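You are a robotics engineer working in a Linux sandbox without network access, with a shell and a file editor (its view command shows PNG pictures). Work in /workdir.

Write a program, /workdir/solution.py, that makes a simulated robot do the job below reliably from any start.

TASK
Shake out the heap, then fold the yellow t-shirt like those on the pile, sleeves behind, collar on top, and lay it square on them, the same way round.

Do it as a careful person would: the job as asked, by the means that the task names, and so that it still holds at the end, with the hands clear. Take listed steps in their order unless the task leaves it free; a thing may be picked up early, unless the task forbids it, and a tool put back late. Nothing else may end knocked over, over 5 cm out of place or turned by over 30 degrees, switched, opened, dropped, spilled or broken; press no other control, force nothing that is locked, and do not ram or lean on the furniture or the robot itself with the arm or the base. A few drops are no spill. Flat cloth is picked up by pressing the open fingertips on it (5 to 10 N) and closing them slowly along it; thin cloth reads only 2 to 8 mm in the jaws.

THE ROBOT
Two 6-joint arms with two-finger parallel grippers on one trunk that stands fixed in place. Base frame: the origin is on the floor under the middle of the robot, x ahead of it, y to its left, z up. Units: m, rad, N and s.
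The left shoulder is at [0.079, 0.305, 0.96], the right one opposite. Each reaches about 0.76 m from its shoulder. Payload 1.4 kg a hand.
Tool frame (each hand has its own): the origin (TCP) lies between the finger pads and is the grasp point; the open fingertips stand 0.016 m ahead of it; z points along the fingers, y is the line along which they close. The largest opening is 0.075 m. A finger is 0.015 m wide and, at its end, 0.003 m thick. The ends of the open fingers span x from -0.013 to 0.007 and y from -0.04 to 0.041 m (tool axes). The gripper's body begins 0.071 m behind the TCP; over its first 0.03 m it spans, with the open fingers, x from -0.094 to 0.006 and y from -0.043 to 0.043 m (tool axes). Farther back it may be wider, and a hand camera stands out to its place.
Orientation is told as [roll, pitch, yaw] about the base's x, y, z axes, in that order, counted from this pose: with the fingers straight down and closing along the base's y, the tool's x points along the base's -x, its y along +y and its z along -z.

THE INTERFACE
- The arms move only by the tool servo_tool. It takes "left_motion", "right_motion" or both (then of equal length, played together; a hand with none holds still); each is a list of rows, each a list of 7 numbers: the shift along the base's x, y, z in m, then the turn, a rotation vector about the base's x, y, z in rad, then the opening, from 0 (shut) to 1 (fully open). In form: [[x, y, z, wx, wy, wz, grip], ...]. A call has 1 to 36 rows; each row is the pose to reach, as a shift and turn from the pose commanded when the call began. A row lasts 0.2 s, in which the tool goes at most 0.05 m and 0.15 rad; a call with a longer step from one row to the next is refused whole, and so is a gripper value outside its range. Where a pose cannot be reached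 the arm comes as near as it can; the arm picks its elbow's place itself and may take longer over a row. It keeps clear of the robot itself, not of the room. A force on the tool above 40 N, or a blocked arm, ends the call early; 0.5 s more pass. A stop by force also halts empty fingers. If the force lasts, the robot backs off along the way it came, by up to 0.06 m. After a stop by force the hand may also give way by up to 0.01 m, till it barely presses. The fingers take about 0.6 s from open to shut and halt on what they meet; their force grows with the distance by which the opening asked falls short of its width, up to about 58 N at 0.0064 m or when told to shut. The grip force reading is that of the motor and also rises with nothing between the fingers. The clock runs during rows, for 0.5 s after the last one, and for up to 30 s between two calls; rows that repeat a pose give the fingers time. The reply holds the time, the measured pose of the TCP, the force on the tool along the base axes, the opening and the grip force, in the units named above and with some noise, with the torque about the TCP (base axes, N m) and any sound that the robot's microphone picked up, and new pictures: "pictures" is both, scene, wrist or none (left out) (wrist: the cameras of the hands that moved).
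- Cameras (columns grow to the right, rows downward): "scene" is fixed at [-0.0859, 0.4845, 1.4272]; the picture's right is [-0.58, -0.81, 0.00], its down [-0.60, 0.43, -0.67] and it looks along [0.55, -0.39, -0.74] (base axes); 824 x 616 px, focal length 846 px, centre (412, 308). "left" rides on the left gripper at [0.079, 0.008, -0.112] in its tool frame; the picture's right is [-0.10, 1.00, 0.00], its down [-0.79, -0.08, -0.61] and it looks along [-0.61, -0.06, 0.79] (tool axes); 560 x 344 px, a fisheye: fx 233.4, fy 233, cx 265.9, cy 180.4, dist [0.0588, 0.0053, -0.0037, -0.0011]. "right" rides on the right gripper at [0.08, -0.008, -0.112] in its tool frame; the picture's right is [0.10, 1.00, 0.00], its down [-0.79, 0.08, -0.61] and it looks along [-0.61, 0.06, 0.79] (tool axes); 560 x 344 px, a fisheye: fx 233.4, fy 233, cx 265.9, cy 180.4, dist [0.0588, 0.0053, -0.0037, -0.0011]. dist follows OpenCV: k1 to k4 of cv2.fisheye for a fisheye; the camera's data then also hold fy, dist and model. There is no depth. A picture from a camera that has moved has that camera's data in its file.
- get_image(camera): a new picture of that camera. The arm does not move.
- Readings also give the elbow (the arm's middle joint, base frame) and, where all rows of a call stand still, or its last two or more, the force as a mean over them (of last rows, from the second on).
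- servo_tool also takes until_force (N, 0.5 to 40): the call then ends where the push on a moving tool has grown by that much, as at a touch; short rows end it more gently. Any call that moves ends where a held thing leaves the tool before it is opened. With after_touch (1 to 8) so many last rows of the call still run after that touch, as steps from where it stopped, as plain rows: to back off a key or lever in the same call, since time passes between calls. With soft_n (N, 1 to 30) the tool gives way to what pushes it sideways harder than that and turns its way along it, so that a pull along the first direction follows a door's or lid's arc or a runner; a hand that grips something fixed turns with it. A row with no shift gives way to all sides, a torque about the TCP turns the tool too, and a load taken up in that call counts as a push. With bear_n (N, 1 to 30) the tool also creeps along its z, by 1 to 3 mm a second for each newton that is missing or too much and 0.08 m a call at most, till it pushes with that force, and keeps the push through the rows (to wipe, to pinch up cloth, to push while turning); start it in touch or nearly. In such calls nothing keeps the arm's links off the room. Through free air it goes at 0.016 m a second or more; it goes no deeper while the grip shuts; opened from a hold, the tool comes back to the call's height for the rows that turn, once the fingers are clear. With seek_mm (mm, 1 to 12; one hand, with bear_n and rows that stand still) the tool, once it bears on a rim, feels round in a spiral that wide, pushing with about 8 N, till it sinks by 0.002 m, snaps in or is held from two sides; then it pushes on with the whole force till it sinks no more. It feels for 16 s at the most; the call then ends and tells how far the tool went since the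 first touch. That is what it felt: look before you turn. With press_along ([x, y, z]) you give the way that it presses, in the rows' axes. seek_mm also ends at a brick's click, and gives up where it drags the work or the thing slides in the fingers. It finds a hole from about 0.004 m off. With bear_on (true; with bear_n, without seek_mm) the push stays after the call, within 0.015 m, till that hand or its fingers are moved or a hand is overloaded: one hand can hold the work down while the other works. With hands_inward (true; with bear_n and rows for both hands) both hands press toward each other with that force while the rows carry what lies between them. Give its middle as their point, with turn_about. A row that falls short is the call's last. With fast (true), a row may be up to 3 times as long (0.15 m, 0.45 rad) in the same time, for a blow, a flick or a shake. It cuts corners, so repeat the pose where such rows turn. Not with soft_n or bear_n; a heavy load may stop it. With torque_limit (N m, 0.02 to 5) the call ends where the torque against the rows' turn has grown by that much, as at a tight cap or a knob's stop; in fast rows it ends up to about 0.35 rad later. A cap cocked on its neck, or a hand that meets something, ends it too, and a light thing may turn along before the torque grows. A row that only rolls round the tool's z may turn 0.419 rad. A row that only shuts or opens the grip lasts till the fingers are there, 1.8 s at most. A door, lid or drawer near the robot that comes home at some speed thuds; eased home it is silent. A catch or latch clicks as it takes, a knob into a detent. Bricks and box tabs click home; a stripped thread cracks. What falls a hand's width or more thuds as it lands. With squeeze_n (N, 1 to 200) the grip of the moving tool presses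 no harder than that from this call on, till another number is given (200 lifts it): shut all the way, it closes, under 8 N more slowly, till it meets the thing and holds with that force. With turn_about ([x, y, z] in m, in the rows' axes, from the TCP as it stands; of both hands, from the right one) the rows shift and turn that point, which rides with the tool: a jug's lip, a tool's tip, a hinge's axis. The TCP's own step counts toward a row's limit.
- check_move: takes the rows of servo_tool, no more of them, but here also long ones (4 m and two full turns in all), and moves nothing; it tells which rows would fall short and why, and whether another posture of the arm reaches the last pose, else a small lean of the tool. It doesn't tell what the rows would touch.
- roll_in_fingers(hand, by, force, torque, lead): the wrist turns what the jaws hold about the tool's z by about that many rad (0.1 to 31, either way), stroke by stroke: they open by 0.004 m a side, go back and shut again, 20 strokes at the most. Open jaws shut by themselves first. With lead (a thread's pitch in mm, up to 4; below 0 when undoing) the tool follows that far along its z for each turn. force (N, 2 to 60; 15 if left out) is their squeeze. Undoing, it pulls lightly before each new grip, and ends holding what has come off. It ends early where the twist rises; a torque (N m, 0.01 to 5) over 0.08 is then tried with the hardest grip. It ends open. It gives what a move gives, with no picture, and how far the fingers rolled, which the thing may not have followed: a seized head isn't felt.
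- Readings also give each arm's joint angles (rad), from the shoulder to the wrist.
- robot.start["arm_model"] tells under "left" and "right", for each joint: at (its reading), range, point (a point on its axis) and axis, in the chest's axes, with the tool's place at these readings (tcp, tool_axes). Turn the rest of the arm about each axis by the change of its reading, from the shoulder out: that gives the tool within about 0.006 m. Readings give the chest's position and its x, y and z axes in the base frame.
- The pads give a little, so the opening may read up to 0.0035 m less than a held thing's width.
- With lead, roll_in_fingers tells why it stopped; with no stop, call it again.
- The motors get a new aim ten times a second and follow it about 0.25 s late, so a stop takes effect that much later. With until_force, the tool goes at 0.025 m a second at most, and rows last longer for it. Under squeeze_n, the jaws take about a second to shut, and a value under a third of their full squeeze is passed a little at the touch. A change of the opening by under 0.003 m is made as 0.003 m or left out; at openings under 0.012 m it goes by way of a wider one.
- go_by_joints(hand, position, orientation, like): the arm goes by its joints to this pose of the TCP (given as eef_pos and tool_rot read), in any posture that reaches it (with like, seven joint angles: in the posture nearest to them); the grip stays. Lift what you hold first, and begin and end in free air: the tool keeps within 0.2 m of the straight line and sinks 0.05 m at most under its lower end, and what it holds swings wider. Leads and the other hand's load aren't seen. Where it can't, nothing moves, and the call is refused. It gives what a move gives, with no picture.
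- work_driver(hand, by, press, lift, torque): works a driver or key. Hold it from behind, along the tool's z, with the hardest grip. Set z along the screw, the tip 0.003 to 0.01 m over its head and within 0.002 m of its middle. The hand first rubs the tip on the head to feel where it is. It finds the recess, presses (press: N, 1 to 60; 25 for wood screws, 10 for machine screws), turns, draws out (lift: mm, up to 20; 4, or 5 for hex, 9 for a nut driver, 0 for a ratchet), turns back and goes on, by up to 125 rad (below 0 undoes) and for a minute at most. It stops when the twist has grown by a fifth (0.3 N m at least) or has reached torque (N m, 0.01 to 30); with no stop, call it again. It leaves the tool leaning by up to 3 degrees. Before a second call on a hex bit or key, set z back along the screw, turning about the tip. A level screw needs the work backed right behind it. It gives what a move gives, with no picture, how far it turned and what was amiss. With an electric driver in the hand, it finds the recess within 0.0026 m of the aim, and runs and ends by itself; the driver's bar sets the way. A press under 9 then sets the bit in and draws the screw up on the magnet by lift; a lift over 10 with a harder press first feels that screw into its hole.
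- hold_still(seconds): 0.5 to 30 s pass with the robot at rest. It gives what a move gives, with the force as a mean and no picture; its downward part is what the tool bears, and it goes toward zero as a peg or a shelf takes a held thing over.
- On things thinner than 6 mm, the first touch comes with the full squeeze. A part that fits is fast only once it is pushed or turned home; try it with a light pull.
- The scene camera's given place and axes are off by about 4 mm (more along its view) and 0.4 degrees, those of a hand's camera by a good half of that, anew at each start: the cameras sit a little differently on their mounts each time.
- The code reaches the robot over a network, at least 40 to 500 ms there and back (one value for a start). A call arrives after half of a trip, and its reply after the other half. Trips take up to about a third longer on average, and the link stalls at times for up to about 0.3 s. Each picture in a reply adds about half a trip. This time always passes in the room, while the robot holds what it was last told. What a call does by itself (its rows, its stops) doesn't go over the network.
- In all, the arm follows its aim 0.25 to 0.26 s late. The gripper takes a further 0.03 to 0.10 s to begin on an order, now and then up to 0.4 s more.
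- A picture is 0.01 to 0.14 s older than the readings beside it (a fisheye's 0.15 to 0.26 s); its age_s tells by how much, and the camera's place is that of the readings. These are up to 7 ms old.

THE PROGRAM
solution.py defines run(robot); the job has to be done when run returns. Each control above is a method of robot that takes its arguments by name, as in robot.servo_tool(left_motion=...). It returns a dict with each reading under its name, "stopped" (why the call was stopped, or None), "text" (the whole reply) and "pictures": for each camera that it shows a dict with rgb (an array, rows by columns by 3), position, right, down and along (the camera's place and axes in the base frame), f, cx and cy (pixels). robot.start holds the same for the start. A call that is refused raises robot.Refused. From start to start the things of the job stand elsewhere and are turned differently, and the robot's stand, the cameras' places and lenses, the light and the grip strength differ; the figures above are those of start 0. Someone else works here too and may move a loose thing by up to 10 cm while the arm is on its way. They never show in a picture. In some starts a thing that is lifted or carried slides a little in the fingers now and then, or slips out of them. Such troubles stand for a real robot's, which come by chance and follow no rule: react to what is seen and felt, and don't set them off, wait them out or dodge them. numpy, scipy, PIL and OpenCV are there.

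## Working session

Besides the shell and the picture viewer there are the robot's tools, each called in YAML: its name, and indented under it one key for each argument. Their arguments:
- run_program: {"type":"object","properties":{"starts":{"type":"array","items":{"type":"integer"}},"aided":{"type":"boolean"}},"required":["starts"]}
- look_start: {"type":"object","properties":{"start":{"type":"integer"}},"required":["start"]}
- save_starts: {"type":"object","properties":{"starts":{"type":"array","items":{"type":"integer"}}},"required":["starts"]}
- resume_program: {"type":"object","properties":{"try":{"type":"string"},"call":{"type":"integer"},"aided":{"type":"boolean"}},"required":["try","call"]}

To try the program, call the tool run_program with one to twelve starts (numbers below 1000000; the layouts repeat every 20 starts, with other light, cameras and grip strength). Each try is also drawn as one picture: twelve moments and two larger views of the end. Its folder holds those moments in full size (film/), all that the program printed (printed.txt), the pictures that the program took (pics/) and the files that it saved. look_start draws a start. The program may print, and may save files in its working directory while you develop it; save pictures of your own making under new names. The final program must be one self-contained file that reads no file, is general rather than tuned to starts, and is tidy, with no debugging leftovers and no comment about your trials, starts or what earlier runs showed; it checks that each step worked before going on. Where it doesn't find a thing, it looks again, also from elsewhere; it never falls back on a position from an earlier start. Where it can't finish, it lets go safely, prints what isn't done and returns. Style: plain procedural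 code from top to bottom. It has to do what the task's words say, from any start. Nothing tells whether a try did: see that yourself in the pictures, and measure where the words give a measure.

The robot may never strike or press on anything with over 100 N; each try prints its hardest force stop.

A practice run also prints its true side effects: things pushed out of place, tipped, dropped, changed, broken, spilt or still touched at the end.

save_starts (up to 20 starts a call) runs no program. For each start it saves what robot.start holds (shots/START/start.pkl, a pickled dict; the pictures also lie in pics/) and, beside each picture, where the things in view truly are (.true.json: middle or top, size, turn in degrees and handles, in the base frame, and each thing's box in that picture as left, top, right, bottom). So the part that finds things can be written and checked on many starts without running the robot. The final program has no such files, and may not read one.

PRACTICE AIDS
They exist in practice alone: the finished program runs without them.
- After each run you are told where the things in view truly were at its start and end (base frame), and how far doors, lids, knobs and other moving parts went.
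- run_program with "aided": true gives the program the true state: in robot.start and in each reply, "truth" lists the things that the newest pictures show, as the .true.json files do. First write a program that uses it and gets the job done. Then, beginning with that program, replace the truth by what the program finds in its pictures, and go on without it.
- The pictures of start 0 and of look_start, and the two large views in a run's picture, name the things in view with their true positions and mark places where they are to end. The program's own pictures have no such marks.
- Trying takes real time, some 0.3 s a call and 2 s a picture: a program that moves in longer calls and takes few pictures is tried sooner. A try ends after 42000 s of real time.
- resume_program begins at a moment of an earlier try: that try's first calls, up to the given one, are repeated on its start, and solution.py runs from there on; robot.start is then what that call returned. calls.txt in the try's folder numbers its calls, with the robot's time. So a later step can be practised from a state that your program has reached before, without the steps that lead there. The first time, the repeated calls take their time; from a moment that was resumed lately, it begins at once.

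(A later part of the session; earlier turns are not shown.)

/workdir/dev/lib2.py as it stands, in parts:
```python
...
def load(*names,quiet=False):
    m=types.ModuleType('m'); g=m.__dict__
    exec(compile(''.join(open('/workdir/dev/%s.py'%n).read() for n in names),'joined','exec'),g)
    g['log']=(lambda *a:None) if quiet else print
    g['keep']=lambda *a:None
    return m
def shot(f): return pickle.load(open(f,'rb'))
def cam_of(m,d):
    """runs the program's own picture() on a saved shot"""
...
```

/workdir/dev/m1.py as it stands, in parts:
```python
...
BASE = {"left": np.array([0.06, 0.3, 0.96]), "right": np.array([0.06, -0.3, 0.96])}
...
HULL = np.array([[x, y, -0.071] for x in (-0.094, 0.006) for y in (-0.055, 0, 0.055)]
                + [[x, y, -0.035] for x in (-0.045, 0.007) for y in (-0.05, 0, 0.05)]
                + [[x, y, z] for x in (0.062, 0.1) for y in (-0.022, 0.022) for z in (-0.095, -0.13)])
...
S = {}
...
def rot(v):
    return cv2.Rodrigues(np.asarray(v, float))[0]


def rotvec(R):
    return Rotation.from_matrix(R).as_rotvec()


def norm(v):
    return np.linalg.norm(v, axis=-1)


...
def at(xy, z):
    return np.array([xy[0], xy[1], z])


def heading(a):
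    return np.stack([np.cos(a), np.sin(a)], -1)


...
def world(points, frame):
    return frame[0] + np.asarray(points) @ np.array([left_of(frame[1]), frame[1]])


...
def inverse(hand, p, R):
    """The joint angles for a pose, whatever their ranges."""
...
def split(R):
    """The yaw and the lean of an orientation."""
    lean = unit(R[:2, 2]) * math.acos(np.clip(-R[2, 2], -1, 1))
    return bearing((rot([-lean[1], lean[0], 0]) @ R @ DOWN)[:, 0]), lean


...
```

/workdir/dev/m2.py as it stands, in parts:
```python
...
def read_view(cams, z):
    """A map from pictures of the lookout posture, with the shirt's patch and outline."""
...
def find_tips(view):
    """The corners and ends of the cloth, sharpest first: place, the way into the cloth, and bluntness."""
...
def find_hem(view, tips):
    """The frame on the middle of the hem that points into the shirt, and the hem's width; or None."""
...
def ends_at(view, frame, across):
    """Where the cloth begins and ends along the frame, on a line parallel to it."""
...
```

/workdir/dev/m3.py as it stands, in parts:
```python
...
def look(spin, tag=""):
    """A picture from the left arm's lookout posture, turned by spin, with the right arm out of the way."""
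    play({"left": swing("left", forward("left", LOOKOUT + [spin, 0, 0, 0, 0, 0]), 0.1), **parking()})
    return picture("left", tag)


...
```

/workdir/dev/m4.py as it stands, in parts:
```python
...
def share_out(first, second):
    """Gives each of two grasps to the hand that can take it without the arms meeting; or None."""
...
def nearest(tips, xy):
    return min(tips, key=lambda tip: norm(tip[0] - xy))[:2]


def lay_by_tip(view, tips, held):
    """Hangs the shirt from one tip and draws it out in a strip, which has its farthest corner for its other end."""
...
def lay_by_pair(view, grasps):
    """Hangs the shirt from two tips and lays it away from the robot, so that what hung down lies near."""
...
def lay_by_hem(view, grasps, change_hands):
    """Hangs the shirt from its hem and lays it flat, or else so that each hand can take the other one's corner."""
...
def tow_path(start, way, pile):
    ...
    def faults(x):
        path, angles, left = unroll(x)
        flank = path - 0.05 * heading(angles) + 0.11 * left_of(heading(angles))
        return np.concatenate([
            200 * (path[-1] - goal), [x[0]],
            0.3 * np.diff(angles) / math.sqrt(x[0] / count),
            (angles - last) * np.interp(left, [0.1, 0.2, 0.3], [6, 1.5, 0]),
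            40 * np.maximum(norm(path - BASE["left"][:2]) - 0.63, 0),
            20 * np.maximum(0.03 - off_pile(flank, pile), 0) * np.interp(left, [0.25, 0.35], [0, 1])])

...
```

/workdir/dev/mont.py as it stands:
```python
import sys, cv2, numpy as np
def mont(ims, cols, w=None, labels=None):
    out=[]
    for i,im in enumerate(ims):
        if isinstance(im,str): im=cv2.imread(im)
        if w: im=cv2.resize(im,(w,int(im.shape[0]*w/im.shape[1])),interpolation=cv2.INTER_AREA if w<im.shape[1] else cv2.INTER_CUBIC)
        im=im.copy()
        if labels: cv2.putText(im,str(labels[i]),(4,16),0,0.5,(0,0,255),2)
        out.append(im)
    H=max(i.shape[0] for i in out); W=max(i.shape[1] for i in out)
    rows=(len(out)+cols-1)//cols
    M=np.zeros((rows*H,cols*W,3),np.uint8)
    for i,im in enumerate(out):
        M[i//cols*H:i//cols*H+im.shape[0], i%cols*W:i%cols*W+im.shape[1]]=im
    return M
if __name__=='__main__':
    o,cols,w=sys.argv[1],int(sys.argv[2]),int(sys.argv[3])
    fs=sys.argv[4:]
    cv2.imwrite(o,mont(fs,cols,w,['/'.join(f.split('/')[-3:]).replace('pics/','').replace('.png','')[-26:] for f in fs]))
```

View /workdir/view/a.png

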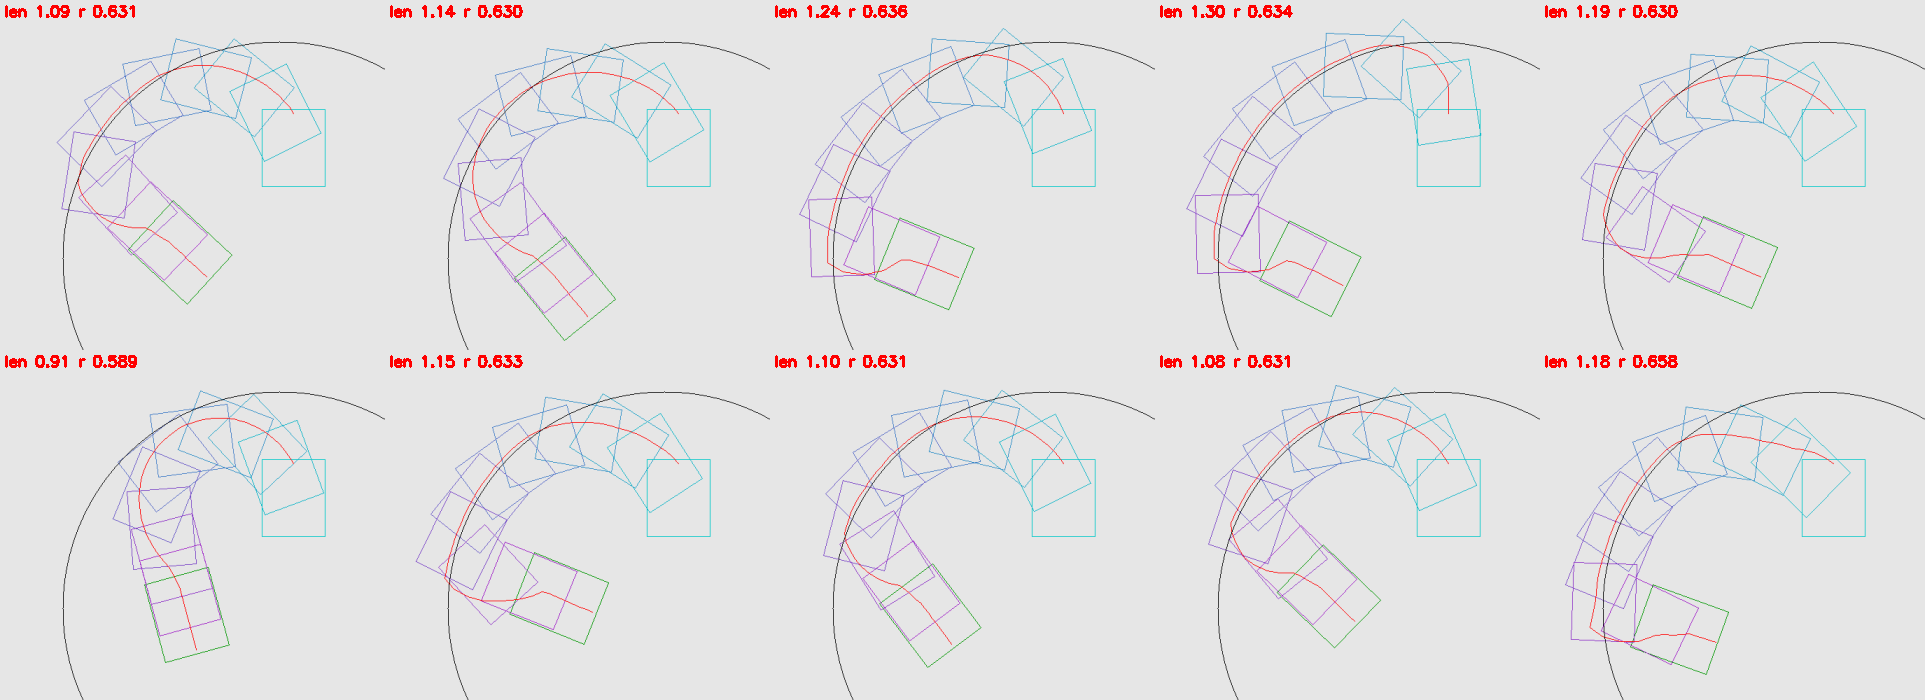

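```bash
cd /workdir/dev
sed -i 's/np.interp(left, \[0.1, 0.2, 0.3\], \[6, 1.5, 0\])/np.interp(left, [0.08, 0.18, 0.28], [5, 1, 0])/' m4.py
cat > fake2.py <<'E'
"""A robot that only checks row limits, reach and how near the arms come."""
import sys; sys.path.insert(0,'/workdir/dev')
from lib2 import *
from scipy.spatial.transform import Rotation as Rt
def skeleton(m,h,p,R):
    q=m.inverse(h,p,R); out=m.at(m.heading(q[0]),0); w=lambda a:np.sin(a)*out+np.cos(a)*m.UP
    a=m.BASE[h]+0.02*out; b=a+0.264*w(q[1]); c=b+0.2522*w(q[1]+q[2]-0.24); d=p-R@m.TOOL; e=p+R@[-0.044,0,-0.08]
    return np.vstack([np.linspace(u,v,8) for u,v in ((a,b),(b,c),(c,d),(d,e),(e,p))]+[p+m.HULL@R.T])
class Fake:
    class Refused(Exception): pass
    def __init__(s,m,sid=10):
        s.m=m; s.start=pickle.load(open(f'/workdir/shots/{sid}/start.pkl','rb')); s.r=dict(s.start); s.r['stopped']=None; s.cam=None; s.verbose=True
        s.pose={h:(np.array(s.r[h+'_eef_pos']),Rt.from_euler('xyz',s.r[h+'_tool_rot']).as_matrix()@m.DOWN) for h in m.HANDS}
    def servo_tool(s,fast=False,**k):
        m=s.m; hs=[h for h in m.HANDS if h+'_motion' in k]; n=len(k[hs[0]+'_motion']); assert n<=36
        p0=dict(s.pose); near=1; notes=set()
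        for i in range(n):
            for h in hs:
                r=k[h+'_motion'][i]; p=p0[h][0]+r[:3]; R=m.rot(r[3:6])@p0[h][1]; f=3 if fast else 1
                assert 0<=r[6]<=1
                assert np.linalg.norm(p-s.pose[h][0])<=0.05*f,('step',p,s.pose[h][0]); assert np.linalg.norm(m.rotvec(R@s.pose[h][1].T))<=0.15*f,'turn'
                q=m.inverse(h,p,R)
                if np.any(q<m.LOW-0.025) or np.any(q>m.HIGH+0.025) or q[2]<0.25: notes.add('OUT %s %s %s'%(h,p.round(2),q.round(2)))
                if p[2]<0.745: notes.add('LOW '+h)
                s.pose[h]=(p,R); s.r[h+'_opening']=max(0.004,r[6]*0.075)
            A,B=(skeleton(m,h,*s.pose[h]) for h in m.HANDS); near=min(near,np.linalg.norm(A[:,None]-B,axis=-1).min())
        for h in hs:
            p,R=s.pose[h]; s.r[h+'_eef_pos']=list(p); s.r[h+'_tool_rot']=list(Rt.from_matrix(R@m.DOWN).as_euler('xyz'))
        s.r['t']+=0.2*n+0.7
        if s.verbose or notes or near<0.1: print('  t=%.1f n=%d'%(s.r['t'],n),*['%s %s y%.1f l%s'%(h[0],s.pose[h][0].round(3),m.split(s.pose[h][1])[0],m.split(s.pose[h][1])[1].round(1)) for h in hs],'near %.2f'%near,list(notes)[:2] or '')
        return dict(s.r)
    def get_image(s,camera): return dict(pictures={camera:s.start['pictures'][camera]})
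def setup(verbose=True):
    m=load('m1','m2','m3','m4',quiet=True); m.snap=lambda *a:None
    m.shift_of=lambda *a:(np.zeros(2),1); m.side_seen=lambda *a:0.097
    return m
def view_of(m,f,z=0.744,eps=None):
    old=dict(m.S); cam=cam_of(m,shot(glob.glob('/workdir/runs/'+f)[0])); v=m.read_view([cam],z); m.S.update(old); return v
def begin(m,verbose=True):
    r=Fake(m); r.verbose=verbose
    m.S.update(robot=r,reply=r.r,grip={h:1. for h in m.HANDS},pile=None,weight=np.eye(3)*400,evidence=np.zeros(3),limit=1e9)
    return r
E
cat > /tmp/t_dry.py <<'E'
import sys; sys.path.insert(0,'/workdir/dev')
from fake2 import *
import time
m=setup(); r=begin(m)
def stage(s): print('==',s); m.look(0)
t0=time.time()
stage('tip'); v=view_of(m,'007_start0/shot_*heap.pkl'); held=m.lay_by_tip(v,m.find_tips(v),[])
stage('ends'); g=m.share_out((np.array([0.42,0.55]),np.array([0,-1.])),(np.array([0.42,0.05]),np.array([0,1.]))); held=m.lay_by_pair(v,g)
stage('peak'); v=view_of(m,'007_start10/shot_*first.pkl'); tips=m.find_tips(v); g=m.share_out(m.nearest(tips,[0.3,0.2]),m.nearest(tips,[0.63,0.5])); print(g); held=m.lay_by_pair(v,g)
stage('hem'); v=view_of(m,'007_start10/shot_*second.pkl'); fr,w=m.find_hem(v,m.find_tips(v)); c=[(m.world([u,m.ends_at(v,fr,u)[0]],fr),fr[1]) for u in (w/2-0.02,0.02-w/2)]
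g=m.share_out(*c); m.lay_by_hem(v,g,False)
stage('change'); held=m.lay_by_hem(v,g,True)
stage('hem2'); a=m.heading(1.15); g=m.share_out((held[0]-0.01*a,a),(held[1]-0.01*a,a)); print(g); m.lay_by_hem(v,g,False)
print(time.time()-t0)
E
python3 /tmp/t_dry.py
```

```text
== tip
  t=3.5 n=14 l [0.407 0.204 1.251] y1.7 l[ 0.8 -0.2] r [ 0.58 -0.15  0.98] y0.3 l[0.5 0.2] near 0.20 
  t=7.4 n=16 l [0.267 0.464 0.816] y0.0 l[0. 0.] near 0.36 
  t=10.3 n=11 l [0.268 0.445 0.764] y0.0 l[ 0. -0.] near 0.56 
  t=13.8 n=14 l [0.42 0.6  1.34] y0.0 l[1.  0.9] near 0.53 
  t=16.3 n=9 l [0.42 0.6  1.34] y0.0 l[1.  0.9] near 0.57 
  t=20.6 n=18 l [0.42  0.07  0.768] y0.0 l[0.  0.4] near 0.12 
  t=22.9 n=8 l [0.42  0.038 0.886] y0.0 l[0.2 0.3] near 0.10 
== ends
  t=26.4 n=14 l [0.407 0.204 1.251] y1.7 l[ 0.8 -0.2] r [ 0.58 -0.15  0.98] y0.3 l[0.5 0.2] near 0.10 
  t=30.5 n=17 l [0.417 0.548 0.816] y0.0 l[0. 0.] r [0.417 0.052 0.816] y0.0 l[0.  0.1] near 0.22 
  t=33.4 n=11 l [0.417 0.529 0.764] y0.0 l[ 0. -0.] r [0.417 0.071 0.764] y-0.0 l[0.1 0. ] near 0.33 
  t=36.3 n=11 l [0.319 0.523 1.21 ] y-0.3 l[0.6 0.4] r [0.201 0.077 1.21 ] y-0.3 l[0.2 0.6] near 0.25 
  t=38.8 n=9 l [0.319 0.523 1.21 ] y-0.3 l[0.6 0.4] r [0.201 0.077 1.21 ] y-0.3 l[0.2 0.6] near 0.25 
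  t=42.1 n=13 l [0.659 0.433 0.768] y-0.3 l[0.5 0.2] r [ 0.541 -0.013  0.768] y-0.3 l[0.1 0.4] near 0.23 
  t=44.4 n=8 l [0.653 0.42  0.887] y-0.3 l[0.6 0.2] r [ 0.552 -0.035  0.886] y-0.3 l[0.2 0.5] near 0.35 
== peak
  t=48.3 n=16 l [0.407 0.204 1.251] y1.7 l[ 0.8 -0.2] r [ 0.58 -0.15  0.98] y0.3 l[0.5 0.2] near 0.31 
{'left': (array([0.632, 0.508]), array([-0.671, -0.742])), 'right': (array([0.302, 0.202]), array([0.88 , 0.476]))}
  t=52.6 n=18 l [0.623 0.512 0.817] y-0.5 l[ 0.6 -0.4] r [0.305 0.201 0.817] y2.1 l[-0.2  0.4] near 0.14 
  t=55.5 n=11 l [0.613 0.495 0.765] y-0.5 l[ 0.6 -0.4] r [0.322 0.21  0.765] y2.1 l[-0.2  0.4] near 0.16 ['OUT right [0.32 0.21 0.77] [ 1.07  1.48  0.24  1.17  0.31 -0.97]']
  t=58.8 n=13 l [0.313 0.499 1.21 ] y0.0 l[0.5 0.6] r [0.207 0.101 1.21 ] y2.6 l[0.3 0.6] near 0.15 
  t=61.3 n=9 l [0.313 0.499 1.21 ] y0.0 l[0.5 0.6] r [0.207 0.101 1.21 ] y2.6 l[0.3 0.6] near 0.19 
  t=64.6 n=13 l [0.653 0.409 0.768] y0.0 l[0.5 0.1] r [0.547 0.011 0.768] y2.4 l[-0.   0.3] near 0.17 
  t=66.7 n=7 l [0.648 0.4   0.887] y0.0 l[0.6 0.1] r [ 0.561 -0.003  0.883] y2.3 l[0.2 0.3] near 0.27 
== hem
  t=70.4 n=15 l [0.407 0.204 1.251] y1.7 l[ 0.8 -0.2] r [ 0.58 -0.15  0.98] y0.3 l[0.5 0.2] near 0.23 
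  t=73.7 n=13 l [0.405 0.461 0.816] y1.3 l[0. 0.] r [0.331 0.205 0.817] y1.3 l[0.1 0.4] near 0.09 
  t=76.6 n=11 l [0.423 0.455 0.764] y1.3 l[ 0. -0.] r [0.349 0.2   0.765] y1.3 l[0.2 0.4] near 0.11 
  t=79.9 n=13 l [0.727 0.294 1.23 ] y1.2 l[1.4 0.4] r [0.633 0.036 1.23 ] y1.2 l[1.2 1. ] near 0.10 
  t=82.4 n=9 l [0.727 0.294 1.23 ] y1.2 l[1.4 0.4] r [0.633 0.036 1.23 ] y1.2 l[1.2 1. ] near 0.13 
  t=85.9 n=14 l [0.317 0.444 0.768] y1.2 l[ 0.5 -0.2] r [0.223 0.186 0.768] y1.2 l[0.1 0.1] near 0.09 
  t=88.2 n=8 l [0.283 0.457 0.887] y1.2 l[ 0.5 -0.2] r [0.204 0.189 0.879] y1.2 l[0.1 0.2] near 0.09 
== change
  t=91.3 n=12 l [0.407 0.204 1.251] y1.7 l[ 0.8 -0.2] r [ 0.58 -0.15  0.98] y0.3 l[0.5 0.2] near 0.11 
  t=94.6 n=13 l [0.405 0.461 0.816] y1.3 l[0. 0.] r [0.331 0.205 0.817] y1.3 l[0.1 0.4] near 0.09 
  t=97.5 n=11 l [0.423 0.455 0.764] y1.3 l[ 0. -0.] r [0.349 0.2   0.765] y1.3 l[0.2 0.4] near 0.11 
  t=100.4 n=11 l [0.431 0.503 1.23 ] y0.8 l[0.8 0.4] r [0.249 0.297 1.23 ] y0.8 l[0.4 1.4] near 0.10 
  t=102.9 n=9 l [0.431 0.503 1.23 ] y0.8 l[0.8 0.4] r [0.249 0.297 1.23 ] y0.8 l[0.4 1.4] near 0.10 
  t=106.4 n=14 l [0.559 0.212 0.768] y0.3 l[0.1 0.4] r [0.301 0.118 0.768] y0.3 l[-0.2  0.5] near 0.05 
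  t=108.7 n=8 r [0.314 0.084 0.887] y0.3 l[-0.2  0.5] near 0.05 
  t=111.2 n=9 r [ 0.58 -0.15  0.98] y0.3 l[0.5 0.2] near 0.09 
  t=113.5 n=8 l [0.551 0.018 0.77 ] y-0.4 l[ 0.2 -0.2] near 0.15 
  t=115.6 n=7 l [0.542 0.012 0.886] y-0.4 l[ 0.3 -0.3] near 0.06 
== hem2
  t=119.3 n=15 l [0.407 0.204 1.251] y1.7 l[ 0.8 -0.2] r [ 0.58 -0.15  0.98] y0.3 l[0.5 0.2] near 0.07 
{'left': (array([0.294, 0.116]), array([0.408, 0.913])), 'right': (array([0.551, 0.005]), array([0.408, 0.913]))}
  t=123.8 n=19 l [0.292 0.119 0.816] y-0.4 l[0. 0.] r [0.548 0.009 0.817] y-0.4 l[ 0.5 -0.2] near 0.04 
  t=126.7 n=11 l [0.3   0.137 0.764] y-0.4 l[0. 0.] r [0.556 0.026 0.765] y-0.4 l[ 0.6 -0.2] near 0.04 
  t=130.4 n=15 l [0.727 0.294 1.23 ] y-1.8 l[ 1.4 -0.2] r [0.633 0.036 1.23 ] y-1.3 l[1.2 0.6] near 0.02 
  t=132.9 n=9 l [0.727 0.294 1.23 ] y-1.8 l[ 1.4 -0.2] r [0.633 0.036 1.23 ] y-1.3 l[1.2 0.6] near 0.17 
  t=140.6 n=35 l [0.317 0.444 0.768] y-1.3 l[ 0.5 -0.2] r [0.223 0.186 0.768] y3.0 l[ 0.6 -0.2] near 0.09 
  t=144.1 n=14 l [0.283 0.457 0.887] y-1.2 l[ 0.5 -0.2] r [0.18  0.199 0.887] y3.0 l[-0.4  0.1] near 0.08 
2.7505156993865967
```

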